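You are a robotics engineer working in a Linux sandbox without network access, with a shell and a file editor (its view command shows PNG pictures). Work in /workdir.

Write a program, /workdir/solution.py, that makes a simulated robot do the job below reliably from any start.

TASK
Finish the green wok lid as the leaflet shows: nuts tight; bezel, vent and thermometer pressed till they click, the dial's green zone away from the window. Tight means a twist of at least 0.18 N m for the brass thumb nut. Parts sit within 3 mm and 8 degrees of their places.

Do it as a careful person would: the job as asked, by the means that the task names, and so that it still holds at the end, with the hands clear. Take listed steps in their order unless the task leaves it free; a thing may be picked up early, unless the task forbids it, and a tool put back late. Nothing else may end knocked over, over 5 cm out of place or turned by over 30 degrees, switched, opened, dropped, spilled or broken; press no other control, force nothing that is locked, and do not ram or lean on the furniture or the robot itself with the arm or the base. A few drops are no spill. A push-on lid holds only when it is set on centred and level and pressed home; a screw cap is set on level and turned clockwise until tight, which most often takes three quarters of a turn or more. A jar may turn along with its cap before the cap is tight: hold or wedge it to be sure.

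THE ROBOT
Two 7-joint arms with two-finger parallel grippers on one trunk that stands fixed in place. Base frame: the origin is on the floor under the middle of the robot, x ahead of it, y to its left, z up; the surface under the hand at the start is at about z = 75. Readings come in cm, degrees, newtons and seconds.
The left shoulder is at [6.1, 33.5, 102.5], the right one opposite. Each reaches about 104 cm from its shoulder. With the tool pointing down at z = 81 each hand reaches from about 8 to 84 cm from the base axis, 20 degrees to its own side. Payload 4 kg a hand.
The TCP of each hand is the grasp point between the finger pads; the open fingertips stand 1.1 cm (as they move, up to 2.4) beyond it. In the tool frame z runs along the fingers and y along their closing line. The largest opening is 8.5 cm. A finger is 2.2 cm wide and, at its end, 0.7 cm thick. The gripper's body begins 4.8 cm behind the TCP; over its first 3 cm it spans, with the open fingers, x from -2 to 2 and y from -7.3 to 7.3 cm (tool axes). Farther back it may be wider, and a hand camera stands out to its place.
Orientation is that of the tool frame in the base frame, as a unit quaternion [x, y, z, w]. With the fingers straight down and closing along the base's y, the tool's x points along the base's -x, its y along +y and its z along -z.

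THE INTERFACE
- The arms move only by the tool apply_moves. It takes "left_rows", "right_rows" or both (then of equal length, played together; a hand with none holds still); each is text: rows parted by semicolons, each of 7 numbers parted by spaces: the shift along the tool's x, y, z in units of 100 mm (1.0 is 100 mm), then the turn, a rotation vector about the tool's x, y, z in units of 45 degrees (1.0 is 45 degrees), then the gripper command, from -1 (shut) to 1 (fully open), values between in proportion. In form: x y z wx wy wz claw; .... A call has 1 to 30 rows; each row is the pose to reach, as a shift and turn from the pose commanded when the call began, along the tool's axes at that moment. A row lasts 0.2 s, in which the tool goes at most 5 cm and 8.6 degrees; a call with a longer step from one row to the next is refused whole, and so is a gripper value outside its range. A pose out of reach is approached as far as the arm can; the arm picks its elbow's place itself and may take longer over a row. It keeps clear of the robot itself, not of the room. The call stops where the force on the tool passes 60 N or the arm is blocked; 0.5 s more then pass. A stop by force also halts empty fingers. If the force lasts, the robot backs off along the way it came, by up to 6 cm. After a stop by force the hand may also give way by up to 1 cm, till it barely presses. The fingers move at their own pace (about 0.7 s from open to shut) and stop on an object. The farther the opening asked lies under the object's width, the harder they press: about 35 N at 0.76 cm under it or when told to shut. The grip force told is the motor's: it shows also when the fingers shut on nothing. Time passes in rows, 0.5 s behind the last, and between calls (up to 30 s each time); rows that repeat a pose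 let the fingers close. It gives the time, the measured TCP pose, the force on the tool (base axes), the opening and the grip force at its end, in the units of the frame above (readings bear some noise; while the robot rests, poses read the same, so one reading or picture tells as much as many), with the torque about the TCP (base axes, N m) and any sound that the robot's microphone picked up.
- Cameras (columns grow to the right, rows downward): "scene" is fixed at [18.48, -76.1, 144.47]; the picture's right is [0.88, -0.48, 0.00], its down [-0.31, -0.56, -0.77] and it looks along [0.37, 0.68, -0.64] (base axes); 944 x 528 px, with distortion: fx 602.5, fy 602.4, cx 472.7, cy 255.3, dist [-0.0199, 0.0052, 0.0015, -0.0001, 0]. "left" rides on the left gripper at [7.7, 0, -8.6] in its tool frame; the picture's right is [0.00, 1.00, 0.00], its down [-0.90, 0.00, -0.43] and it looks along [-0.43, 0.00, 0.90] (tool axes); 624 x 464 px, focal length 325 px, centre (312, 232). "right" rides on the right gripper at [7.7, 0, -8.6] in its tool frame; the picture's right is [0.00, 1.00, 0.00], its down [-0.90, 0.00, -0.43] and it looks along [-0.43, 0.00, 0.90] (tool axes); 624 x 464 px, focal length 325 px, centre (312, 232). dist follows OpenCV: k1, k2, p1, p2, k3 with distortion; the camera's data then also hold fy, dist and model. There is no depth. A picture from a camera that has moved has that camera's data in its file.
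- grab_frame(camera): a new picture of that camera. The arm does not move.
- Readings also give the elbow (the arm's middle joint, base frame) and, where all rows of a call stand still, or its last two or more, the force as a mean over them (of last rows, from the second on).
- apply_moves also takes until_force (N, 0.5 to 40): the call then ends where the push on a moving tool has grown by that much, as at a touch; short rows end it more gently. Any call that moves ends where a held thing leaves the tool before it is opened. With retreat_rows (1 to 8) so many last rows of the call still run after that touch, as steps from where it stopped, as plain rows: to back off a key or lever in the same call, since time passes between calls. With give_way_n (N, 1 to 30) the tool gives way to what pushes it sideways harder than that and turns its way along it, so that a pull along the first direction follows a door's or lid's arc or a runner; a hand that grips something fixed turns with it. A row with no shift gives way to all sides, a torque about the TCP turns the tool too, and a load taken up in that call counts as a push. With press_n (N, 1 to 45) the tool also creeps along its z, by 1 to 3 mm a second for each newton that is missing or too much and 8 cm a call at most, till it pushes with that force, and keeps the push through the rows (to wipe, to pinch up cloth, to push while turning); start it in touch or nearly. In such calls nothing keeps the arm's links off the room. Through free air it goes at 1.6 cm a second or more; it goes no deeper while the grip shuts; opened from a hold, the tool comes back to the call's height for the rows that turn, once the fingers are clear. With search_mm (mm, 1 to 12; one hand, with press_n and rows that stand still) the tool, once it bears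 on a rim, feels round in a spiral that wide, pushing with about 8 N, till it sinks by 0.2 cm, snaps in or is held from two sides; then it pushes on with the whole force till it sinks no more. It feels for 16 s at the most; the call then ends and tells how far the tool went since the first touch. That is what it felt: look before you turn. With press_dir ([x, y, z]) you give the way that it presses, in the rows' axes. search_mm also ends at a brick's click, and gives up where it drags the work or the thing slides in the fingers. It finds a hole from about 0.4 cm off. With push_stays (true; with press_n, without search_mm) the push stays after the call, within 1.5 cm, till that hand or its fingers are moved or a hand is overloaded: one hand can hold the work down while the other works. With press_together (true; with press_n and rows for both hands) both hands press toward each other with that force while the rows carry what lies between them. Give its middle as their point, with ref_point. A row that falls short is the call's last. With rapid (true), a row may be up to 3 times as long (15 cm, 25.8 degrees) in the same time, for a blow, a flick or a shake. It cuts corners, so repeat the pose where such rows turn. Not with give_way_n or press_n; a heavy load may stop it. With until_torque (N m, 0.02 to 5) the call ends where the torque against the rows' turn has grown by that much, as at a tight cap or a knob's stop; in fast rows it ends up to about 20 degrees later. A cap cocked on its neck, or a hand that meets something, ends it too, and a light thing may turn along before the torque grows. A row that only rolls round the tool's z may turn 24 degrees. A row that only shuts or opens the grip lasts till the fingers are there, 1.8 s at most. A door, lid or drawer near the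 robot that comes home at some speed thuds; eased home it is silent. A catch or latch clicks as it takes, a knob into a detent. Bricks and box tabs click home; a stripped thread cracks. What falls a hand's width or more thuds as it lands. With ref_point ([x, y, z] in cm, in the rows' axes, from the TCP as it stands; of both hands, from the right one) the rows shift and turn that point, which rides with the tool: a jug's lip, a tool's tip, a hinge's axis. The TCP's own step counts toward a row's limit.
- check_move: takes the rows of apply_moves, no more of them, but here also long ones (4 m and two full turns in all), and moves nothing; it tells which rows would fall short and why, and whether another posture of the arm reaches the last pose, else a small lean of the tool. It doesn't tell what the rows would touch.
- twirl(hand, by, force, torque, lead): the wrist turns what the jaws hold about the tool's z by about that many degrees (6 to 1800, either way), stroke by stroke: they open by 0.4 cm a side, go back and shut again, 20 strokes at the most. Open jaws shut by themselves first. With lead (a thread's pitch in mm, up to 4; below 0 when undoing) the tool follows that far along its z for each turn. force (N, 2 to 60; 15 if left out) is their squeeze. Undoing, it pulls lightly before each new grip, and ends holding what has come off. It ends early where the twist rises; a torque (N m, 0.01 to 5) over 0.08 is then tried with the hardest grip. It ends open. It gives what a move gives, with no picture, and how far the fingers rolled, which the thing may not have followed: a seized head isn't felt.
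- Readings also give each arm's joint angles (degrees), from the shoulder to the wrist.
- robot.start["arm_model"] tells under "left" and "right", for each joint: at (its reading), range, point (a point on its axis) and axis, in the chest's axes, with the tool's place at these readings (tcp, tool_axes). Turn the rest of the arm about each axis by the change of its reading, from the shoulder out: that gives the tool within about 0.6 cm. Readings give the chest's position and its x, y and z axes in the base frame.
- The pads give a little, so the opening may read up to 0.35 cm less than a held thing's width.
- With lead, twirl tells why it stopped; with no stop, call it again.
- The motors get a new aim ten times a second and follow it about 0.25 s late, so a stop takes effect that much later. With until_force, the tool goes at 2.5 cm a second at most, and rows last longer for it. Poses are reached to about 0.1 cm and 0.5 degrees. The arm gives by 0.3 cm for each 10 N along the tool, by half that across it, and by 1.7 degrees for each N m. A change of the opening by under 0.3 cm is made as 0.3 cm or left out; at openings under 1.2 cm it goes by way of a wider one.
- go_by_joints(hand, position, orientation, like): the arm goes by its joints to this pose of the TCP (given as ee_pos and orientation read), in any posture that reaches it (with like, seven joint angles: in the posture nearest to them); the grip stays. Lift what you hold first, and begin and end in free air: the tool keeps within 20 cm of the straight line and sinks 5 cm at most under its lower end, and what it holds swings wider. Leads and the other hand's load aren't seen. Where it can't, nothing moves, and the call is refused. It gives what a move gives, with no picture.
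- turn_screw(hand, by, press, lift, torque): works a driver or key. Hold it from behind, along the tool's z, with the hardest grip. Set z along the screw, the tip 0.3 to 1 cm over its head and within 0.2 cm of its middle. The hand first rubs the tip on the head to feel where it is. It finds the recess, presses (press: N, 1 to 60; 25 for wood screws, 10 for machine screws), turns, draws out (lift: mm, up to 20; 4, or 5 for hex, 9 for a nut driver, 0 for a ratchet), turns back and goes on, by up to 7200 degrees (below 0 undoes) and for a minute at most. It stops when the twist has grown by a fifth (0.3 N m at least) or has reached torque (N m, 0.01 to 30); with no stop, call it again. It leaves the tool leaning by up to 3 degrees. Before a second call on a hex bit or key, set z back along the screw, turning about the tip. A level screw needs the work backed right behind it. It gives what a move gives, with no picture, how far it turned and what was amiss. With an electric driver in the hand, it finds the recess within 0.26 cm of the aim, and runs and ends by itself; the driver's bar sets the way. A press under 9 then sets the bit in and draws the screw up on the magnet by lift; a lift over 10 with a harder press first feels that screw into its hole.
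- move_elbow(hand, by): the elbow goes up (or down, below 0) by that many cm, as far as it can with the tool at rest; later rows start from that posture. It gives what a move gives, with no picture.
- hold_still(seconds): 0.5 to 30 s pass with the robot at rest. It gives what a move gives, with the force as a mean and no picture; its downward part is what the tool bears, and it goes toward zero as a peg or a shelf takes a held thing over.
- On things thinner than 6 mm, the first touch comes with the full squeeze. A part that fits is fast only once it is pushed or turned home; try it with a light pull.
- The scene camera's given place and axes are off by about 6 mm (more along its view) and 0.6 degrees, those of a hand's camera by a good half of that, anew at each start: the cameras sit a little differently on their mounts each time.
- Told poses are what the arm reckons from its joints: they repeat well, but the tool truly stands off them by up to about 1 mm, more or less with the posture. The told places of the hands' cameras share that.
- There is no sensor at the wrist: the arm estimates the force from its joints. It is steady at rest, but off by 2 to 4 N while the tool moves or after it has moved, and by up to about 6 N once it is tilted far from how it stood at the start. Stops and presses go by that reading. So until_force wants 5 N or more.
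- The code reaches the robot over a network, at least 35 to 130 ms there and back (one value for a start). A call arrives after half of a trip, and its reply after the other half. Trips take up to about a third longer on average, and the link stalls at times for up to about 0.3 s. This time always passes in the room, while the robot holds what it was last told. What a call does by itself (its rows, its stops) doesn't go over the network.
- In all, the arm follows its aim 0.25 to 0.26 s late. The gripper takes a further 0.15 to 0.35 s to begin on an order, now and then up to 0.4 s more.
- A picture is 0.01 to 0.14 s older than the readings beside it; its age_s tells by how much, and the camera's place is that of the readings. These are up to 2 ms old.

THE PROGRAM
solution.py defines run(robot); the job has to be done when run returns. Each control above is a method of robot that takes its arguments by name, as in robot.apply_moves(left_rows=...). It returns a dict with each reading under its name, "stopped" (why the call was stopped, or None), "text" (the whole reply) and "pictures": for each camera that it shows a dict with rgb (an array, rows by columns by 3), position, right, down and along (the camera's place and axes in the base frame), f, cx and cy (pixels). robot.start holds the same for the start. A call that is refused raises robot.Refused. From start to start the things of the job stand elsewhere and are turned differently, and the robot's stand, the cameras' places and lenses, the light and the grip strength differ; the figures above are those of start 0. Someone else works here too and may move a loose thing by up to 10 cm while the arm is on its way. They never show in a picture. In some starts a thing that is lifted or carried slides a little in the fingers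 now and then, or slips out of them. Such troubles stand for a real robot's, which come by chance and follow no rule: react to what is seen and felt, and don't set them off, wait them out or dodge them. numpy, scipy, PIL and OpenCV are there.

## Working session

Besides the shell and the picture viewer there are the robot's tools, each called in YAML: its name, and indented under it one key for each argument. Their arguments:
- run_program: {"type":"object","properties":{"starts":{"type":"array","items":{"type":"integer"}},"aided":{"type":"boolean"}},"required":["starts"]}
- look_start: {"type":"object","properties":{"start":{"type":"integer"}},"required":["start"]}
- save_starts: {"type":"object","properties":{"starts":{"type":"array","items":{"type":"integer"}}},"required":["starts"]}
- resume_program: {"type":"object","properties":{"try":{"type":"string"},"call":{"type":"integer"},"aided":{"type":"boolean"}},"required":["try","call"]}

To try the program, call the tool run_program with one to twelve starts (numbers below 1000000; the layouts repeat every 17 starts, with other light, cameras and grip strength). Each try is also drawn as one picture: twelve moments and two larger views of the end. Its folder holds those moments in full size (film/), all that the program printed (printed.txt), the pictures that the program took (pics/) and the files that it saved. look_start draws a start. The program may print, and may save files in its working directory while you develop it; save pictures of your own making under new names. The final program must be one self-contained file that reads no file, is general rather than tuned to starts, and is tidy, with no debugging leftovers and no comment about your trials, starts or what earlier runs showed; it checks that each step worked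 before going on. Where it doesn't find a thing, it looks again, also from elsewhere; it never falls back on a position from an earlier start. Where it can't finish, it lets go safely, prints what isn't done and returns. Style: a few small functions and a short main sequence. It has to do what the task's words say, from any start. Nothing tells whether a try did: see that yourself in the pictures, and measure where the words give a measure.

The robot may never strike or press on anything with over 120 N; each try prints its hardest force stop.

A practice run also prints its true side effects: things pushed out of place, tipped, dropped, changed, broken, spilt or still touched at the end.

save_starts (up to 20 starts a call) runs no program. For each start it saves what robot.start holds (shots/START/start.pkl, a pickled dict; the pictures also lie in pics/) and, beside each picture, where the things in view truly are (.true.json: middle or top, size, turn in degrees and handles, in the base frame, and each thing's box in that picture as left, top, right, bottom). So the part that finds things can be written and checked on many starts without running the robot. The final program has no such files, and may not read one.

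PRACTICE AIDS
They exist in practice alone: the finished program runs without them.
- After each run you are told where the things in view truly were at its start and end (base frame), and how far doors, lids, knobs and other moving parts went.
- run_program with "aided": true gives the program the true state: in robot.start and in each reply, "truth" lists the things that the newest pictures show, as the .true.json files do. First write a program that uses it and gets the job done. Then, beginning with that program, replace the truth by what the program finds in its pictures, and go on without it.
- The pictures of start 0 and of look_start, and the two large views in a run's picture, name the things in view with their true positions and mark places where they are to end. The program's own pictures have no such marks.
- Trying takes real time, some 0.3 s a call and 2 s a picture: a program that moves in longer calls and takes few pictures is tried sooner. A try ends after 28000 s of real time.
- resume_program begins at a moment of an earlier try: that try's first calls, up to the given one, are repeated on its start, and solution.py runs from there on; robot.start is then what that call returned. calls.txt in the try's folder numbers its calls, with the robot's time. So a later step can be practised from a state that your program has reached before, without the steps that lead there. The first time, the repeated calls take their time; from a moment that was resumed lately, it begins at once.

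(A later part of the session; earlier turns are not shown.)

```bash
cd /workdir; cat src/f_plan.py src/g_sight.py
```

```text
# ---------------------------------------------------------------- choosing a grip

CLEARANCE, SQUEEZE = 1.0, 0.8
STEEPEST = 62.0


@dataclass
class Load:
    """A part in the fingers: its pose in the tool frame, its width between them and how often it would not go in."""
    name: str
    held: np.ndarray
    width: float
    misses: int = 0

    @property
    def shape(self):
        return SHAPES[self.name]


@dataclass
class Goal:
    """The poses that a part may be given. If it is keyed, only the first is right and the others are its spins."""
    poses: np.ndarray
    step: Step = None
    keyed: bool = False
    lean: float = STEEPEST
    drop: float = 0.2


@dataclass
class Plan:
    """The tool's poses for taking a part and for setting it, and how far above its goal it has to be let go."""
    cost: float
    arm: Arm
    load: Load
    goal: Goal
    place: np.ndarray
    drop: float
    pick: np.ndarray = None
    part: Thing = None


def cheapest(plans):
    return min((plan for plan in plans if plan and np.isfinite(plan.cost)), key=lambda plan: plan.cost, default=None)


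@functools.cache
def grips(name):
    """The ways to hold a part across its axis, each with a cost for how little of it the pads cover."""
    shape, kind, found = SHAPES[name], KINDS[name], []
    heights = np.arange(0.01, shape.height, 0.02)
    radii = shape.CELL * np.array([np.flatnonzero(shape.section[int(h / shape.CELL) + 1]).max() for h in heights])
    offsets = (0, -0.6, 0.6, -2.5, 2.5) if shape.long else (0,) if kind.wall else (0, -0.35, 0.35, -0.7, 0.7)
    for lean, offset, depth in itertools.product(range(-180, 180, 10), offsets, (-0.1, 0.05, 0.15, 0.3, 0.45, 0.65, 0.9)):
        axes, along, off = tool_axes(0, lean).T, offset * shape.long, offset * (not shape.long)
        x, _, z = (np.outer(heights - kind.grip_height, axes[:, 2]) + [off, 0, -depth]).T
        radius = radii[(np.abs(x) < PAD_HALF_WIDTH + 0.2) & (z < 0.15)].max(initial=0)
        covered = 0.02 * np.sum((np.abs(x) < PAD_HALF_WIDTH - 0.2) & (z < 0) & (radii > radius - 0.09))
        if covered < 0.19 or radius < 0.7 * shape.radius:
            continue
        width = kind.wall or 2 * (radius + shape.core[1])
        cost = 8 * (1.3 - min(covered / min(0.8, 0.7 * shape.height), 1) - min(depth + 0.15, 0.3)) + 2 * abs(offset)
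        for side, roll in itertools.product((-1, 1) if kind.wall else (0,), (0, -9, 9) if shape.long and depth > 0.4 else (0,)):
            middle = [off, side * (shape.radius - width / 2), fingertip(width) - depth]
            rolled = axes @ turn([1, 0, 0], roll)
            found.append((cost + abs(roll) / 2, Load(name, pose(middle - rolled @ [along, 0, kind.grip_height], rolled), width)))
    return found


def spins(shape, first=0):
    """The turns about its axis that leave a part's outline as it is."""
    return np.array([pose(axes=turn(UP, first + angle)) for angle in range(0, 360, 180 if shape.long else 10)])


def leans(tools):
    return 180 - tilt(tools)


def rate(arm, relief, load, tools, goal=None):
    """The cost of having the hand at each of these poses, and how far above each it has to stay."""
    rise = goal.step.depth + 0.5 if goal and goal.step else 0
    costs = np.maximum(arm.strain(tools), arm.strain(shifted(tools, rise * UP))) + (leans(tools) / 28) ** 2 + leans(tools) / 20
    costs[(leans(tools) > (goal.lean + 2 if goal else STEEPEST)) | (np.abs(tools[:, 2, 1]) > 0.3)] = np.inf
    lifts, able = np.zeros(len(tools)), np.isfinite(costs)
    if able.any():
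        needed = np.maximum(*[relief.lift_needed(tools[able], hand_points(round(load.width + extra, 1)))
                              for extra in (0, CLEARANCE)])
        lifts[able] = np.maximum(needed[:, 0], 0)
        cramped = (needed[:, 1:3] > lifts[able, None] + 0.11) @ [4, 1.5] + 0.5 * (needed[:, 3] > lifts[able] + 2.1)
        costs[able] += np.where(needed[:, 0] > (goal.drop if goal else 0), np.inf, cramped + 2 * lifts[able])
    return costs, lifts


def suits(load, goal):
    """A part that is to be screwed on has to lie on the axis of the wrist."""
    return goal.lean > 0 or (abs(load.held[0, 3]) < 0.2 and tilt(load.held) > 176)


def plan_place(arm, relief, load, goal):
    """The easiest way for an arm to bring a load to its goal."""
    held = load.held
    if not goal.keyed and not load.shape.long:
        held = held @ pose(axes=turn(UP, heading(held[1, :2]) - 90))
    places = goal.poses[:1 if goal.keyed else None] @ inverse(held)
    costs, lifts = rate(arm, relief, load, places, replace(goal, lean=goal.lean + 3, drop=goal.drop + 0.25))
    costs += np.abs(arm.posture(places)[3] - arm.posture(arm.tool[None])[3]) / 200
    return Plan(costs.min() if suits(load, goal) else np.inf, arm, load, goal, places[costs.argmin()], lifts[costs.argmin()])


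def plan_move(arms, relief, part, goal):
    """The easiest way for one arm to take a part from where it is to its goal, or None."""
    lying = 3 < tilt(part.where) < 177 and not part.shape.long
    turns = spins(part.shape, heading(part.where[2, :2]) if lying else 0)
    options, best = [], None
    for cost, load in grips(part.name):
        least = [leans(poses @ inverse(load.held)).min() for poses in (part.where @ turns, goal.poses)]
        if least[0] <= STEEPEST and least[1] <= goal.lean + 2 and suits(load, goal):
            options.append((cost + sum(least) / 20, cost, load))
    for (least, cost, load), arm in itertools.product(sorted(options, key=lambda option: option[0]), arms):
        if best and least > best.cost:
            break
        picks = part.where @ turns @ inverse(load.held)
        pick_costs = rate(arm, relief, load, picks)[0]
        if not np.isfinite(pick_costs).any():
            continue
        places = (goal.poses[0] @ turns if goal.keyed else goal.poses) @ inverse(load.held)
        place_costs, lifts = rate(arm, relief, load, places, goal)
        costs = cost + pick_costs[:, None] + place_costs + np.abs(arm.posture(picks)[3][:, None] - arm.posture(places)[3]) / 200
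        if goal.keyed:
            costs[~np.eye(len(costs), dtype=bool)] = np.inf
        i, j = np.unravel_index(costs.argmin(), costs.shape)
        taken = Load(part.name, inverse(picks[i]) @ part.where, load.width)
        best = cheapest([best, Plan(costs[i, j], arm, taken, goal, places[j], lifts[j], picks[i], part)])
    return best


def seat_goal(step, lid):
    kind = KINDS[step.name]
    return Goal(step.on(lid) @ spins(SHAPES[step.name]), step, step.name == 'thermometer', kind.lean, kind.drop)


def table_goal(name, rest, relief):
    """The part lying at this tilt on one of the roomiest spots of the table that both arms reach."""
    shape, poses = SHAPES[name], []
    spots = level_grid([50, 0, TABLE], (12, 30), 0.5)
    room = 0.5 * cv2.distanceTransform(np.uint8(relief.under(spots)[..., 2] <= TABLE), cv2.DIST_L2, 5)
    worth = np.minimum(room, shape.span + 7) - np.linalg.norm(spots - [47, 0, TABLE], axis=-1) / 10
    worth[room < shape.span + 1] = -np.inf
    while len(poses) < 4 * 36 and np.isfinite(worth.max()):
        spot = spots[np.unravel_index(worth.argmax(), worth.shape)]
        worth[np.linalg.norm(spots - spot, axis=-1) < 10] = -np.inf
        for angle in range(0, 360, 20):
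            poses += [resting(shape, turn(UP, angle + 10 * flip) @ turn([0, 1, 0], rest) @ turn(UP, 180 * flip), spot, relief)
                      for flip in (0, 1)]
    return Goal(np.array(poses or [pose([0, 0, 0])]))


def goals(step, lid, relief, tilted):
    """Where a part that is tilted so far may go next: onto the lid, else where it can be taken in a better way."""
    yield seat_goal(step, lid)
    if step.name == 'thermometer':
        loosely = replace(step, seat=step.entry - 1)
        yield replace(seat_goal(loosely, lid), keyed=False)
    for rest in KINDS[step.name].rests[step.name in ('thermometer', 'valve'):]:
        if rest == 0 or rest < tilted - 20:
            yield table_goal(step.name, rest, relief)


# ---------------------------------------------------------------- finding things

FAINT, RECOGNISED, SURE = 0.8, 0.9, 1.15    # scores of a find


def ramp(values, none, full):
    return np.clip((values - none) / (full - none), 0, 1)


COLOURS = {
    'orange': lambda light, red, blue: ramp(red + 0.2 * blue, 0.1, 0.2) * ramp(blue, -0.1, -0.25),
    'red': lambda light, red, blue: ramp(red, 0.3, 0.55) * ramp(blue, -0.3, -0.1),
    'brass': lambda light, red, blue: ramp(blue - 0.4 * np.maximum(light, 0), -0.15, -0.35) * ramp(red + 0.2 * blue, 0.16, 0.08),
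    'beech': lambda light, red, blue: ramp(0.6 * light + 3 * red - 0.3 * blue, -0.02, 0.3) * ramp(red, 0.3, 0.2),
    'pine': lambda light, red, blue: ramp(light + 2 * red, -0.15, 0.3) * ramp(red, -0.1, -0.05),
    'glass': lambda light, red, blue: ramp(red, -0.13, -0.2) * ramp(red, -0.5, -0.36) * ramp(light, -0.3, -0.1),
    'white': lambda light, red, blue: ramp(blue, 0.08, 0.18) * ramp(abs(red + 0.13), 0.12, 0.06) * ramp(light, -0.55, -0.25),
    'dial': lambda light, red, blue: ramp(np.maximum(blue, 0.4 * abs(red) * (light > 0.1)), 0.08, 0.18) * ramp(light + np.maximum(red, 0), -0.6, -0.25),
    'black': lambda light, red, blue: ramp(blue - 0.35 * light, 0.22, 0.38) * ramp(abs(red + 0.08), 0.35, 0.2) * ramp(light, 0, -0.2),
    'print': lambda light, red, blue: ramp(np.maximum(blue, -red), 0.08, 0.16),
    'green': lambda light, red, blue: ramp(red, -0.2, -0.4),
}


def level_grid(middle, half, cell):
    """Points on a level plane; rows run along x and columns along y."""
    xs, ys = [np.arange(-round(h / cell), round(h / cell) + 1) * cell for h in np.broadcast_to(half, 2)]
    return np.stack(np.meshgrid(xs, ys, 0.0, indexing='ij'), axis=-1)[:, :, 0] + middle


def colour_map(view, colour, grid, others=()):
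    """At each point: 0.5 where the view shows the colour, -0.5 where it shows another, 0 where it shows nothing."""
    seen = unhidden(grid, view, others)
    likeness = COLOURS[colour](*cv2.split(view.sample(view.tints, view.project(grid))))
    return (likeness - 0.5) * seen, seen


def outline(shape, where, grid, eye):
    """Which points of a grid the shape covers or lies behind, as seen from a point."""
    beyond = (grid + 12 * unit(grid - eye)).reshape(-1, 3)
    return shape.hides(apply(inverse(where), beyond), apply(inverse(where), eye)).reshape(grid.shape[:2])


def contrast(colours, seen, inside, rim=3):
    """For each shift of an outline, how much more of the colour lies inside it than close round it."""
    around = cv2.dilate(inside.astype(np.uint8), cv2.getStructuringElement(cv2.MORPH_ELLIPSE, (2 * rim + 1,) * 2)) > inside

    def mean(mask):
        total, count = [cv2.filter2D(np.float32(image), -1, np.float32(mask), borderType=cv2.BORDER_CONSTANT)
                        for image in (colours, seen)]
        return total / np.maximum(count, 0.7 * mask.sum() + 1)

    return mean(inside) - mean(around)


def likely_spots(solid, colour, views, ground, headings=(0,), cell=0.25, count=8):
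    """The points and headings at which the colour makes a patch like the solid's top, the likeliest first."""
    grid = level_grid([62, 0, 0], (36, 58), cell)
    grid[..., 2] = ground.under(grid)[..., 0] + solid.middle[2]
    colours, seen = np.sum([colour_map(view, colour, grid) for view in views], axis=0)
    patch = level_grid(solid.middle, solid.span + 5 * cell, cell)
    scores = np.array([contrast(colours / np.maximum(seen, 1), seen > 0, outline(solid, pose(axes=turn(UP, angle)), patch, 500 * UP))
                       for angle in headings])
    best, spots = scores.max(axis=0), []
    while len(spots) < count and best.max() > 0.2:
        at = np.unravel_index(best.argmax(), best.shape)
        spots.append((grid[at], headings[scores[:, at[0], at[1]].argmax()]))
        best[np.linalg.norm((grid - grid[at])[..., :2], axis=-1) < solid.span] = 0
    return spots


def nearest_views(views, solid, where, others=(), count=3):
    """The views that show the most of a solid, from near and from above."""
    points = apply(where, solid.points[::7] + (solid.middle - solid.points[::7]) * 0.1)
    shares = [unhidden(points + 0.5 * UP, view, others).mean() for view in views]
    worth = [share ** 3 / np.sum((view.eye - where[:3, 3]) ** 2) for share, view in zip(shares, views)]
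    return [views[i] for i in np.argsort(worth)[::-1][:count] if shares[i] > 0.55 and worth[i] > 0.3 * max(worth)]


class Surroundings:
    """What some views show of a part's colour round a point."""

    def __init__(self, name, point, views, others):
        self.name, self.shape, self.views = name, SHAPES[name], views
        self.cell = np.clip(self.shape.span / 14, 0.1, 0.2)
        self.grid = level_grid(point, np.hypot(self.shape.span, self.shape.height / 2) + 1.7, self.cell)
        self.maps = [colour_map(view, KINDS[name].colour, self.grid, others) for view in views]
        self.offsets = self.grid - point

    def match(self, where, reach=1.2):
        """The part at this pose, moved level by as far as the reach to where its colour fits best."""
        scores = np.mean([contrast(*colours, outline(self.shape, where, self.grid, view.eye))
                          for colours, view in zip(self.maps, self.views)], axis=0)
        scores[np.linalg.norm(self.offsets, axis=-1) > reach] = -1
        at = np.unravel_index(scores.argmax(), scores.shape)
        return Thing(self.name, shifted(where, self.offsets[at]), scores[at])


def resting(shape, axes, point, ground):
    """The pose with these axes in which the shape lies on the ground with its middle over the point."""
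    where = pose(point - axes @ shape.middle, axes)
    points = apply(where, shape.points)
    return shifted(where, (ground.under(points)[:, 0] - points[:, 2]).max() * UP)


def dial_turned(where, views):
    """The thermometer's pose, turned about its axis so that its y points at the green zone."""
    ring = apply(where, ring_edges([0, 0, SHAPES['thermometer'].height], 1.26, 120)[:, :3])
    tints = np.mean([view.sample(view.tints, view.project(ring)[None])[0] for view in views], axis=0)
    zones = np.zeros((120, 3))
    zones[-10:], zones[:17], zones[17:43], zones[43:70] = (0, 1, 0), (0, 1, 0), (0, -1, -1), (0, -0.5, 1)
    scores = [np.sum(np.roll(zones - zones.mean(axis=0), shift, axis=0) * tints) for shift in range(120)]
    return where @ pose(axes=turn(UP, 3 * np.argmax(scores)))


def ways_to_lie(shape, where, ground):
    """The pose set down on the ground and, where that is uneven, also tipped as far as it would go."""
    middle, axes = apply(where, shape.middle), where[:3, :3]
    ways = [resting(shape, axes, middle, ground)]
    if np.ptp(ground.under(apply(where, shape.points))[:, 0]) > 0.1:
        tips = [turn(turn(UP, a)[0], by) for a in range(0, 360, 15) for by in range(6, 31, 2)]
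        tipped = min((resting(shape, tip @ axes, middle, ground) for tip in tips), key=lambda at: apply(at, shape.middle)[2])
        if apply(tipped, shape.middle)[2] < apply(ways[0], shape.middle)[2]:
            ways.append(tipped)
    return ways


def refined(where, near, others, loose=False):
    """The part, fitted from this pose to the edges in the views and scored by edges and colour."""
    if near.name == 'thermometer':
        where = dial_turned(where, near.views)
    scale = max(view.focal / np.linalg.norm(view.eye - where[:3, 3]) for view in near.views)
    reaches = np.maximum(np.array([0.35, 0.25, 0.15, 0.1, 0]) * scale, 2).round()
    spin = 6 if near.shape.long or near.name == 'thermometer' or 35 < tilt(where) < 145 else 0.1
    slack = [0.4, 0.4, 0.1, 1, 1, spin] if loose else [0.4, 0.4, 0.02, 0.1, 0.1, spin]
    where, met = fit(near.shape, where, near.views, slack, reaches, others=others)
    return Thing(near.name, where, met + near.match(where, 0).score)


def best_reading(name, point, angle, views, ground, others):
    """Of the ways in which a part may be lying at about this point, the one that the views bear out best."""
    shape, kind = SHAPES[name], KINDS[name]
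    views = nearest_views(views, shape, pose(point - shape.middle, turn(UP, angle)), others)
    near, found = Surroundings(name, point, views, others), []
    for rest, lift in itertools.product(kind.rests if views else (), (0, STAND_TOP * UP) if name == 'shield' else (0,)):
        angles = angle + np.array([-4, 0, 4]) if shape.long else range(0, 360, 20 if rest % 180 else 360)
        poses = [shifted(resting(shape, turn(UP, a) @ turn([1, 0, 0], rest), point, ground), lift) for a in angles]
        for match in sorted(map(near.match, poses), key=lambda part: -part.score)[:1 if shape.long else 3]:
            for tipped, where in enumerate(ways_to_lie(shape, match.where, ground) if match.score > 0.2 else ()):
                found.append(refined(shifted(where, lift), near, others, tipped))
                found[-1].score -= 0.05 * bool(rest % 180)
    best = max(found, key=lambda part: part.score, default=Thing(name, pose(point)))
    rival = max((part.score for part in found if abs(tilt(part.where) - tilt(best.where)) > 30), default=0)
    return replace(best, sure=best.score > max(rival + 0.12, SURE))


def find_parts(name, views, ground, others):
    shape = SHAPES[name]
    spots = likely_spots(shape, KINDS[name].colour, views, ground, range(0, 180, 10 if shape.long else 180))
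    return [best_reading(name, *spot, views, ground, others) for spot in spots]


def find_patch(name, colour, views, headings):
    """A large thing, placed where its first solid makes the best patch of its colour."""
    spots = likely_spots(SHAPES[name].members[0][0], colour, views, Relief([]), headings, count=1)
    if not spots:
        raise Setback(f'the {name} is not to be seen')
    return Thing(name, pose([*spots[0][0][:2], TABLE], turn(UP, spots[0][1])))


def fitted_all_round(thing, shape, views, step):
    """The thing, fitted to the views from the turn about the vertical that suits them best."""
    points = apply(thing.where, shape.members[0][0].points[::5])
    views = sorted(views, key=lambda view: -view.shows(points).mean())[:3]
    slack = [1, 1, 0.005, 0.02, 0.02, 6]
    tries = [fit(shape, thing.where @ pose(axes=turn(UP, angle)), views[:2], slack, (10, 8, 6, 4)) for angle in range(0, 360, step)]
    fits = [fit(shape, where, views, slack, (6, 5, 4, 3, 2, 2)) for where, _ in sorted(tries, key=lambda found: -found[1])[:5]]
    return Thing(thing.name, *max(fits, key=lambda found: found[1]), shape)
```

```bash
cd /workdir; cat src/h_bench.py; cat dev/head.py dev/lib.py; cat lg lgx /tmp/sub.py /tmp/v.py; ls /tmp/*.py; ls runs
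```

```text
# ---------------------------------------------------------------- keeping track of the table

LOOKOUTS = [(50, 38, 0), (50, 10, 0), (68, 10, 25), (68, 38, 25)]


class Bench:
    """The arms and what is known of the table: the lid with what is mounted on it, the fixtures and the loose parts."""

    def __init__(self, robot):
        self.arms = [Arm(robot, side) for side in ('left', 'right')]
        self.lid, self.fixtures, self.parts, self.done, self.tours = None, {}, [], [], 0

    @property
    def holder(self):
        return next((arm for arm in self.arms if arm.load), None)

    @property
    def wanted(self):
        return [step.name for step in STEPS if step not in self.done]

    @property
    def assembly(self):
        return Group(*SHAPES['lid'].members, *[(SHAPES[step.name], (*step.spot, step.seat)) for step in self.done])

    @property
    def ground(self):
        return Relief([self.lid, self.fixtures['board']])

    def things(self, but=None):
        return [thing for thing in (self.lid, *self.fixtures.values(), *self.parts) if thing and thing is not but]

    def relief(self, but=None):
        return Relief(self.things(but))

    def tick_off(self, step):
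        self.done.append(step)
        self.lid.shape = self.assembly
        self.parts = [part for part in self.parts if distance(part.where, step.on(self.lid)) > 1]

    def go(self, arm, tool):
        """Takes one arm to a pose, once the other is out of its way."""
        relief = self.relief()
        for other in self.arms:
            if other is not arm:
                other.park(relief)
        arm.travel(tool, relief)

    def park(self):
        for arm in self.arms:
            try:
                arm.park(self.relief())
            except Setback:
                arm.unwind()

    def tour(self):
        """Pictures of the whole table, each time from other places than the last."""
        back, inward = np.array([(0, 0), (5, 12), (3, -6)][self.tours % 3])
        self.tours += 1
        views = []
        for arm, (x, y, pitch) in itertools.product(self.arms, LOOKOUTS):
            arm.width = arm.width if arm.load else FULL_OPENING
            self.go(arm, pose([x - back, (y - inward) * arm.sign, TABLE + 26], tool_axes(180, pitch)))
            views.append(arm.look())
        return views

    def survey(self):
        """Finds everything afresh."""
        views = self.tour()
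        lid = fitted_all_round(find_patch('lid', 'green', views, (0,)), self.assembly, views, 10)
        board = fitted_all_round(find_patch('board', 'pine', views, range(0, 180, 10)), SHAPES['board'], views, 180)
        note('survey lid %.2f' % lid.score, fmt(lid.where), 'board %.2f' % board.score, fmt(board.where))  #D
        if lid.score < 0.25:
            raise Setback('the lid is not made out')
        self.lid, self.parts = lid, []
        self.fixtures.update(board=board, leaflet=find_patch('leaflet', 'print', views, range(-10, 11, 2)))
        wanted, ground = self.wanted, self.ground
        if self.holder:
            wanted.remove(self.holder.load.name)
        found = [part for name in dict.fromkeys(wanted) for part in find_parts(name, views, ground, self.things())]
        for part in sorted(found, key=lambda part: -part.score):
            taken = any(other.covers(part.middle) or part.covers(other.middle) for other in self.parts)
            if part.score > FAINT: note('   ', part.name, '%.2f' % part.score, fmt(part.where), 'sure' * bool(part.sure), 'x' * bool(taken or part.name not in wanted))  #D
            if part.score > FAINT and part.name in wanted and not taken:
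                wanted.remove(part.name)
                self.parts.append(part)
                if part.name == 'shield' and part.score > SURE and part.where[2, 3] > TABLE + 1:
                    self.fixtures.setdefault('stand', Thing('stand', part.where))

    def views_of(self, point):
        """Two close pictures of a point, from different sides."""
        aims = itertools.product(range(0, 360, 15), (-25, 0, 25))
        tools = np.array([pose(point, tool_axes(*aim)) @ pose([0.5, 0, -8.5]) for aim in aims])
        lifts = np.maximum(self.relief().lift_needed(tools, hand_points(FULL_OPENING))[:, -1], 0)
        tools[:, 2, 3] += lifts
        rays = (tools @ MOUNT)[:, :3, 2]
        costs = np.array([arm.strain(tools) + lifts + distance(arm.tool, tools[0]) / 100 for arm in self.arms])
        costs = costs[:, :, None] + costs[:, None] + np.abs(angle_between(rays[:, None], rays) - 65) / 8
        index, *pair = np.unravel_index(costs.argmin(), costs.shape)
        if not np.isfinite(costs.min()):
            raise Setback('it is out of reach')
        arm, views = self.arms[index], []
        arm.width = FULL_OPENING
        for tool in tools[pair]:
            self.go(arm, tool)
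            views.append(arm.look())
        return views

    def scrutinise(self, part):
        """Makes sure from nearby where a part is and how it lies."""
        views = self.views_of(part.middle)
        self.parts.remove(part)
        seen = best_reading(part.name, part.middle, heading(part.where[:3, 0]), views, self.ground, self.things())
        note('scrutinised', part.name, '%.2f' % seen.score, fmt(seen.where), 'tilt %.0f' % tilt(seen.where), seen.sure)  #D
        if seen.score < RECOGNISED:
            raise Setback(f'the {part.name} is not where it seemed to be')
        self.parts.append(replace(seen, sure=True))

    def follow_lid(self, views, others=()):
        """Measures the lid again, since it slides a little under the work."""
        flat = pose([*self.lid.where[:2, 3], TABLE], turn(UP, heading(self.lid.where[:3, 0])))
        where, met = fit(self.lid.shape, flat, views, [0.4, 0.4, 0.15, 0.2, 0.2, 1.5], (8, 6, 4, 3, 2, 2), others=others)
        note('lid met %.2f' % met, fmt(where))  #D
        if met < 0.25:
            raise Setback('the lid is not where it was')
        self.lid.where = where
import pickle, time
np.set_printoptions(precision=2, suppress=True, linewidth=200)
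LOG = open('log.txt', 'w', buffering=1)
VIEWS = open('views.pkl', 'wb')
NV = [0]
def note(*a):
    print(*a, file=LOG)
def fmt(T): return '%s ax%s h%.1f' % (T[:3, 3], T[:2, 2] * 57.3, heading(T[:3, 0]))
class Proxy:
    def __init__(s, robot):
        s.r, s.start, s.Refused, s.truth, s.n = robot, robot.start, robot.Refused, {}, 0
        s.seen(robot.start)
        pickle.dump({k: v for k, v in robot.start.items()}, open('start.pkl', 'wb'))
    def seen(s, r):
        if r.get('truth'): s.last = r['truth']
    def __getattr__(s, name):
        def f(**kw):
            s.n += 1
            r = getattr(s.r, name)(**kw); s.seen(r)
            side = kw.get('hand') or kw.get('camera') or ('left' if 'left_rows' in kw else 'right')
            o = {k: (v.count(';') + 1 if k.endswith('rows') and isinstance(v, str) else np.round(v, 2).tolist() if isinstance(v, (list, float)) else v) for k, v in kw.items()}
            if name == 'grab_frame': note('  #%d look %s v%d' % (s.n, side, NV[0])); return r
            if side + '_ee_pos' not in r: note('  #%d' % s.n, name, r['text'][:300]); return r
            g = lambda k: np.array(r[side + '_' + k])
            extra = [l for l in r['text'].split('\n') if l and not l.startswith(('left_', 'right_', 'time', 'chest', 'truth'))]
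            note('  #%d t%.0f' % (s.n, r['time']), name[:5], *['%s=%s' % kv for kv in o.items() if kv[0] not in ('position', 'orientation')], g('ee_pos'), 'F', g('contact_force').round(0), 'Tz %.2f' % g('torque')[2], 'w%.2f/%.0f' % (g('opening'), g('grasp_force')), 'q', g('joint angles').round(0).astype(int), '|', r['stopped'] or '', ' '.join(extra)[:400])
            return r
        return f
_look = Arm.look
def look(self):
    v = _look(self); v.index = NV[0]; NV[0] += 1
    pickle.dump(dict(call=self.robot.n, side=self.side, tool=v.tool, mount=v.mount, opening=v.opening, f=v.focal, c=v.centre, load=self.load and (self.load.name, self.load.held), truth=getattr(self.robot, 'last', None)), VIEWS); VIEWS.flush()
    return v
Arm.look = look
_run = run
def run(robot):
    _run(Proxy(robot))
import sys, glob, pickle, types, time
sys.path.insert(0,'/workdir/dev')
import geo
from geo import load, sheet, gam
for f in sorted(glob.glob('/workdir/src/[a-y]_*.py')): exec(compile(open(f).read(),f,'exec'))
np.set_printoptions(precision=3, suppress=True, linewidth=170)
def mounts(start):
    return {s:calibrate(start['pictures'][s],start[s+'_opening'])[0] for s in ('left','right')}
def view_of(p,M,side=None):
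    if 'p' in p: tool=pose(p['p'],p['R'])
    else: tool=pose(p['position'],np.c_[p['right'],p['down'],p['along']])@inverse(MOUNT)
    v=View(p,tool,M[p.get('side',side)],p.get('w',8.5)); v.raw=p['rgb']; return v
def crop(v,X,hw,hh,z,items=(),g=.7):
    u=np.round(v.project(np.asarray(X,float))).astype(int); im=cv2.copyMakeBorder(v.raw,300,300,300,300,0); u=np.clip(u,-100,700)
    c=gam(cv2.resize(im[300+u[1]-hh:300+u[1]+hh,300+u[0]-hw:300+u[0]+hw],None,fx=z,fy=z,interpolation=cv2.INTER_CUBIC),g)
    for sh,T in items:
        for q in v.project(visible_edges(sh,T,v)[:,:3]): cv2.circle(c,tuple(np.round((q-u+[hw,hh]+.5)*z-.5).astype(int).tolist()),1 if z>2.2 else 0,(255,0,255),-1)
    return c
import os
if os.path.exists('/workdir/v/a.png'): os.remove('/workdir/v/a.png')
def run_views(run):
    f=open(f'/workdir/runs/{run}/views.pkl','rb'); out=[]
    files=[p for p in sorted(glob.glob(f'/workdir/runs/{run}/pics/*.png'),key=lambda p:int(os.path.basename(p).split('_')[0])) if not os.path.basename(p).startswith('000')]
    while True:
        try: m=pickle.load(f)
        except Exception: break
        m['file']=files[len(out)]; out.append(m)
    return out
def mview(m):
    rgb=cv2.imread(m['file'])[:,:,::-1].copy()
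    v=View(dict(rgb=rgb,f=m['f'],cx=m['c'][0],cy=m['c'][1]),m['tool'],m['mount'],m['opening']); v.raw=rgb; v.meta=m; return v
def over(v,items,others=(),g=.7,z=1):
    im=gam(cv2.resize(v.raw,None,fx=z,fy=z,interpolation=cv2.INTER_CUBIC),g)
    for sh,T in items:
        for q in v.project(visible_edges(sh,T,v,others)[:,:3]): cv2.circle(im,tuple(np.round((q+.5)*z-.5).astype(int).tolist()),0,(255,0,255),-1)
    return im
NAMES={'orange window seal':'seal','window pane':'pane','heat shield':'shield','beech lid bar':'bar','white heat washer':'washer','black lid post':'post','window bezel':'bezel','black vent grommet':'grommet','red steam valve':'valve','lid thermometer':'thermometer','brass thumb nut':'nut'}
def true_pose(t):
    n=NAMES[t['name']]; R=turn(UP,t['yaw'])@turn([1,0,0],t['tilt'] if t['tilt']>170 else 0)
    return n,pose(np.array(t['centre'])-R@[0,0,SHAPES[n].height/2],R)
def dataset(s,pat='*'):
    d=f'/workdir/runs/006_start{s}/'; M=mounts(load(d+'start.pkl')); out=[]
    for f in sorted(glob.glob(d+pat+'.pkl')):
        b=os.path.basename(f)[:-4]
        if b in('start','truth'): continue
        v=view_of(load(f),M); v.name=b; out.append(v)
    return out,load(d+'truth.pkl')
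DS=(17,19,23,24,25,27,29,30)
def fixtures(T):
    l=[t for t in T if t['name']=='green wok lid'][0]; lid=pose([*l['centre'][:2],75],turn(UP,l['yaw']))
    sh=[t for t in T if t['name']=='heat shield'][0]; o=np.round((np.array(sh['centre'])-[75.8,-31.5,76.2])/5)*5
    lf=[t for t in T if t['name']=='wok lid leaflet'][0]
    return [Thing('lid',lid),Thing('board',pose(o+[65.2,19.5,75])),Thing('leaflet',pose([lf['centre'][0]-7.5,lf['centre'][1],75],turn(UP,lf['yaw']+90)))]
import json
class R:
    def __init__(s,st): s.start=st
def world(s):
    st=load(f'shots/{s}/start.pkl'); T={}
    for f in glob.glob(f'shots/{s}/pics/*.true.json'):
        for t in json.load(open(f))['things']: T[t['name'],tuple(t['centre'])]=t
    T=list(T.values())
    if not any(t['name']=='wok lid leaflet' for t in T): T.append(dict(name='wok lid leaflet',centre=[89,-6,0],yaw=-90))
    arms=[Arm(R(st),sd) for sd in('left','right')]
    fix=fixtures(T); parts=[Thing(*true_pose(t)) for t in T if t['name'] in NAMES]
    for p in parts:
        if p.name=='shield': fix.append(Thing('stand',p.where)); p.where[2,3]=76.2
        elif p.name in('seal','pane'): p.where[2,3]=76.8
        else: p.where=ways_to_lie(p.shape,p.where,Relief(fix[:2]))[-1]
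    if s==13:
        g=[p for p in parts if p.name=='grommet'][0]; g.where=resting(g.shape,turn(UP,30)@turn([1,0,0],90),g.middle,Relief([]))
    return arms,fix,parts
def note(*a): print(*a)
def fmt(T): return '%s ax%s h%.1f' % (T[:3, 3].round(2), (T[:2, 2] * 57.3).round(1), heading(T[:3, 0]))
def bench_of(run, lid, done):
    b=Bench(R(load(f'/workdir/runs/{run}/start.pkl'))); b.done=STEPS[:done]; b.lid=Thing('lid',pose([*lid[:2],75],turn(UP,lid[2])),1,b.assembly); return b
#!/bin/bash
# lg run_start from to
sed -n "$2,$3p" runs/$1/log.txt | sed -E "s/ q \[[^]]*\]//; s/apply //; s/_rows//; s/(left|right) joints allow a turn about the tool's z of: \[[^]]*\]//; s/ \((left|right) hand\): the force on the tool changed by as much as was asked; the commanded pose now lies on the row's line, as far along as the tool got/ TOUCH/; s/ press_dir=\[[^]]*\]//; s/\[\{'name.*'centre': (\[[^]]*\]).*'yaw': ([^,]*), 'tilt': ([^,]*),.*/ true \1 \2 \3/; s/stops so far.*//; s/ +/ /g" | cut -c1-${4:-260}
#!/bin/bash
# lgx run pattern before after [width]: log round the first match, compact
n=$(grep -n -m${6:-1} -E "$2" runs/$1/log.txt | tail -1 | cut -d: -f1); ./lg $1 $((n-$3>0?n-$3:1)) $((n+$4)) ${5:-170} | sed -E 's/ Tz [-0-9.]+//; s/stopped in row [0-9]+ TOUCH.*/TOUCH/'
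def sub(f,a,b):
    f='/workdir/src/'+[x for x in __import__('os').listdir('/workdir/src') if x.startswith(f+'_')][0]
    s=open(f).read(); assert s.count(a)==1,(f,a,s.count(a)); open(f,'w').write(s.replace(a,b))
def cut(f,a,z,b):
    f='/workdir/src/'+[x for x in __import__('os').listdir('/workdir/src') if x.startswith(f+'_')][0]
    s=open(f).read(); assert s.count(a)==1,(f,a,s.count(a)); i=s.index(a); j=s.index(z,i+1) if z else len(s); open(f,'w').write(s[:i]+b+s[j:])
exec(open('dev/lib.py').read())
# v.py run idx... : whole pictures
run=sys.argv[1]; M=run_views(run)
sheet([gam(mview(M[int(i)]).raw,.75) for i in sys.argv[2:]],3 if len(sys.argv)>6 else 2)
/tmp/l.py
/tmp/s1.py
/tmp/s10.py
/tmp/s11.py
/tmp/s2.py
/tmp/s3.py
/tmp/s4.py
/tmp/s5.py
/tmp/s6.py
/tmp/s7.py
/tmp/s8.py
/tmp/s9.py
/tmp/sub.py
/tmp/t1.py
/tmp/t2.py
/tmp/t3.py
/tmp/t4.py
/tmp/t5.py
/tmp/t6.py
/tmp/v.py
002_start0
003_start0
003_start13
004_start0
005_start3
005_start7
006_start17
006_start19
006_start23
006_start24
006_start25
006_start27
006_start29
006_start30
007_start11
007_start15
007_start8
008_start11
009_start11
010_start2
011_start0
011_start1
011_start12
011_start13
011_start14
011_start16
011_start3
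011_start4
011_start6
011_start7
011_start8
011_start9
```

```bash
cd /workdir; for s in 0 1 3 4 6 7 8 9 12 13 14 16; do echo "== $s"; grep -E "SETBACK|felt|after search" runs/011_start$s/log.txt | cut -c1-110 | tr '\n' ';' | sed 's/SETBACK/!/g'; echo; done
```

```text
== 0
! bezel the bezel has left the fingers;felt 0.08;felt 0.04;! grommet the hand does not get at the grommet;! grommet the hand does not get at the grommet;! grommet the hand does not get at the grommet;! grommet the hand does not get at the grommet;! grommet the hand does not get at the grommet;! grommet the hand does not get at the grommet;! grommet the hand does not get at the grommet;
== 1
felt 0.03;felt 0.08;felt 0.11;after search: left 0.16 lateral [-0.07  0.08];after search: left -0.21 lateral [-0.06 -0.02];after search: left -0.42 lateral [-0.21 -0.17];felt 0.03;! nut the nut is not on its place;! nut the nut cannot be taken;! nut the fingers did not get the nut;! nut the nut cannot be taken;! nut the nut cannot be taken;
== 3
! seal the seal is not to be seen;felt 0.07;! thermometer the hand does not get at the thermometer;! thermometer the hand does not get at the thermometer;! thermometer the hand does not get at the thermometer;! thermometer the hand does not get at the thermometer;! thermometer the hand does not get at the thermometer;! thermometer the hand does not get at the thermometer;! thermometer the hand does not get at the thermometer;
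== 4
felt 0.06;felt 0.09;! thermometer the hand does not get at the thermometer;! thermometer the hand does not get at the thermometer;! thermometer the hand does not get at the thermometer;! thermometer the hand does not get at the thermometer;! thermometer the hand does not get at the thermometer;! thermometer the hand does not get at the thermometer;! thermometer the hand does not get at the thermometer;
== 6
after search: left 0.08 lateral [0.09 0.11];felt 0.06;after search: left -0.27 lateral [-0.25  0.03];after search: left -0.18 lateral [-0.03 -0.03];felt 4.20;felt 4.20;after search: left -0.30 lateral [0.16 0.02];
== 7
felt 0.01;! pane the pane has left the fingers;felt 0.05;after search: left -0.19 lateral [-0.06 -0.16];! shield the fingers did not get the shield;! shield the lid is not made out;! shield the lid is not made out;! post the post has left the fingers;! post the lid is not made out;
== 8
! bezel the bezel has left the fingers;felt 0.07;after search: left -0.17 lateral [-0.24  0.15];felt 0.13;felt -0.14;after search: left -0.32 lateral [-0.12 -0.14];after search: left -0.26 lateral [ 0.11 -0.34];after search: left -0.50 lateral [0.01 0.05];after search: left -0.34 lateral [0.14 0.09];! nut the lid is not where it was;! nut the fingers did not get the nut;
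== 9
felt 0.07;after search: left -0.19 lateral [-0.09  0.02];after search: left -0.18 lateral [ 0.03 -0.09];! washer the washer is not on its place;! washer the washer is not where it seemed to be;! washer the washer is not where it seemed to be;! washer the washer is not to be seen;
== 12
felt 0.06;! grommet the grommet is not where it was;after search: left -0.30 lateral [ 0.1  -0.11];after search: left -0.43 lateral [ 0.51 -0.33];! washer the lid is not where it was;after search: left -0.19 lateral [-0.01 -0.04];felt 1.07;
== 13
felt 0.07;after search: left -0.26 lateral [-0.31  0.18];after search: left -0.47 lateral [-0.17  0.2 ];after search: left -0.36 lateral [-0.2   0.17];
== 14
! pane the pane has left the fingers;after search: left 0.47 lateral [-0.17 -0.03];! valve the hand does not get at the valve;after search: left -0.16 lateral [-0.05 -0.18];after search: left -0.32 lateral [0.16 0.41];! nut the nut is not where it was;
== 16
felt -0.04;after search: left -0.34 lateral [-0.08 -0.01];after search: left -0.22 lateral [-0.09 -0.13];
```

```bash
cd /workdir; ./lgx 011_start1 "fetch nut" 0 75 190 | grep -v "^ #.* look" | cut -c1-190; 
```

```text
===== fetch nut right cost 0.5 from [ 72. -47.96 75. ] ax[0. 0.] h-0.0 held [ 0. -0. 2.53] ax[ 0. -0.] h20.0 leans 0 0
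 #259 t466 right=16 [ 72.05 -48.01 82.15] F [ 0. -1. -0.] w3.64/0 | 
sighted 1.68 [-0.09 0.07 -0. ] [ 71.91 -47.89 75. ] ax[-0. 0.] h0.0
 #261 t468 right=4 [ 71.83 -47.94 79.54] F [ 0. -1. -0.] w3.64/0 | 
 #262 t469 right=3 [ 71.97 -47.84 79.56] F [ 0. -1. -1.] w3.64/0 | 
 #263 t470 right=3 [ 71.92 -47.89 79.46] F [ 1. -0. 0.] w3.64/0 | 
 #264 t472 right=7 until_force=7 [ 71.93 -47.89 77.54] F [-0. -1. 0.] w3.60/0 | 
 #265 t473 right=1 [ 71.93 -47.88 77.55] F [-0. -1. 0.] w2.56/30 | 
 #266 t474 right=3 [ 71.82 -47.86 81.52] F [ 1. -0. -1.] w2.56/29 | 
held nut met 0.76 best 0 0.72 moved [-0.1 -0. 0.06] [-0.17 0.2 0. ] w 2.56
route seat cost 0.5 drop 0.00 lean 0
 #268 t479 right=18 [60.19 -4.67 91.81] F [ 0. -1. -1.] w2.56/29 | 
held nut met 0.71 best 0 0.67 moved [-0.03 0. 0.01] [-0.07 -0.87 0. ] w 2.56
lid met 0.60 [60.37 -9.91 75. ] ax[-0.13 0.03] h-89.1
 #270 t480 right=4 [60.34 -4.59 90.06] F [ 1. -0. -0.] w2.56/29 | 
held nut met 0.69 best 0 0.66 moved [-0.02 0. 0.05] [-0.06 0.63 -0. ] w 2.56
lid met 0.61 [60.38 -9.91 74.99] ax[-0.18 -0.05] h-89.2
 #272 t482 right=3 [60.38 -4.6 89.12] F [ 1. -1. -0.] w2.56/29 | 
 #273 t483 right=6 until_force=7 [60.35 -4.65 88.32] F [0. 1. 0.] w2.56/29 | TOUCH
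after lower: left 0.64 lateral [-0.01 -0.07]
 #274 t507 twirl hand=right by=720 force=15 torque=0.25 lead=1.0 [60.34 -4.51 88.33] F [ 1. -0. -1.] w0.00/29 | the grip shut on nothing fingers rolled: 210.0 strokes: 2 stopped: th
 #275 t508 right=3 [60.31 -4.51 92.69] F [ 1. -0. -2.] w0.00/30 | 
lid met 0.57 [60.36 -9.88 74.98] ax[0.06 0.03] h-89.4
in place? met 0.15 colour -0.02 [-0. -0.12 0.01] ax[ 0.73 11.56] h-0.0 45 [0.11 0.07 0.09 0.09 0.09 0.07 0.1 0.11]
SETBACK nut the nut is not on its place
 #277 t512 right=16 [ 44.48 -52.74 97.95] F [1. 0. 0.] w0.00/30 | 
 #278 t515 left=10 [ 44.98 26. 101.01] F [2. 2. 3.] w8.52/0 | 
 #280 t518 left=11 [ 44.97 -2.03 101.13] F [ 2. 2. -0.] w8.52/0 | 
 #282 t520 left=8 [ 63. -2.01 101.03] F [1. 1. 0.] w8.52/0 | 
 #284 t523 left=11 [ 62.91 26.06 100.93] F [1. 1. 2.] w8.52/0 | 
 #286 t526 left=12 [44.14 53.57 98.12] F [2. 3. 1.] w8.52/0 | 
 #287 t529 right=10 [ 44.95 -26.01 100.95] F [ 2. -1. -0.] w8.47/0 | 
 #289 t532 right=11 [ 44.89 1.98 100.99] F [ 0. -1. -0.] w8.47/0 | 
 #291 t534 right=8 [ 62.99 2.01 100.97] F [ 1. -1. 0.] w8.47/0 | 
 #293 t537 right=11 [ 62.99 -26.03 101.05] F [ 2. -1. -0.] w8.47/0 | 
survey lid 0.60 [60.35 -9.9 74.99] ax[ 0.03 -0. ] h-89.3 board 0.60 [60.27 14.51 75. ] ax[-0.01 0. ] h0.0
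 nut 1.58 [ 51.13 -31.04 75. ] ax[0. 0.01] h-0.0 sure 
 nut 1.07 [63.58 -6.16 80.76] ax[ -0.95 -57.29] h-1.0 
 nut 0.94 [57.89 54.16 75. ] ax[0. 0.] h-0.0 x
 #295 t551 right=9 [60.65 -4.47 94.08] F [ 1. -1. 0.] w8.47/0 | 
 #297 t556 right=20 [56.81 -2.74 93.22] F [ 2. -1. -1.] w8.47/0 | 
lid met 0.57 [60.34 -9.89 74.97] ax[ 0.08 -0.12] h-89.3
in place? met 0.14 colour -0.02 [-0. -0.01 1.22] ax[6.98 6.82] h-0.4 45 [0.09 0.07 0.09 0.09 0.09 0.1 0.13 0.11]
===== fetch nut right cost 0.5 from [ 51.13 -31.04 75. ] ax[0. 0.01] h-0.0 held [0. 0. 2.88] ax[ 0. -0.] h-90.0 leans 0 0
 #299 t562 right=19 [ 53.73 -18.11 89.39] F [ 1. 1. -1.] w3.60/0 | 
 #300 t567 right=19 [ 51.23 -31.09 82.4 ] F [ 0. 1. -1.] w3.60/0 | 
sighted 1.62 [-0.06 0.07 -0. ] [ 51.07 -30.97 74.99] ax[-0. 0.01] h0.0
 #302 t568 right=4 [ 51.05 -30.99 79.87] F [ 0. -1. -1.] w3.60/0 | 
 #303 t570 right=7 until_force=7 [ 51.07 -30.94 77.83] F [ 0. -0. 1.] w3.60/0 | 
 #304 t572 right=1 [ 51.09 -30.95 77.83] F [ 0. -0. 1.] w2.56/29 | 
 #305 t573 right=3 [ 51.08 -31.01 81.9 ] F [ 1. 0. -3.] w2.56/29 | 
held nut met 0.62 best 0 0.59 moved [-0.07 0. 0.08] [ 0.03 0.92 -0. ] w 2.56
route seat cost 0.6 drop 0.00 lean 1
 #307 t577 right=14 [60.42 -4.72 92.06] F [-0. -0. -1.] w2.56/30 | 
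held nut met 0.73 best 0 0.70 moved [-0.02 -0. 0.04] [0.01 0.48 0. ] w 2.56
lid met 0.56 [60.29 -9.96 74.98] ax[0.29 0.2 ] h-89.2
 #309 t578 right=4 [60.3 -4.91 90.37] F [1. 1. 0.] w2.56/29 | 
```

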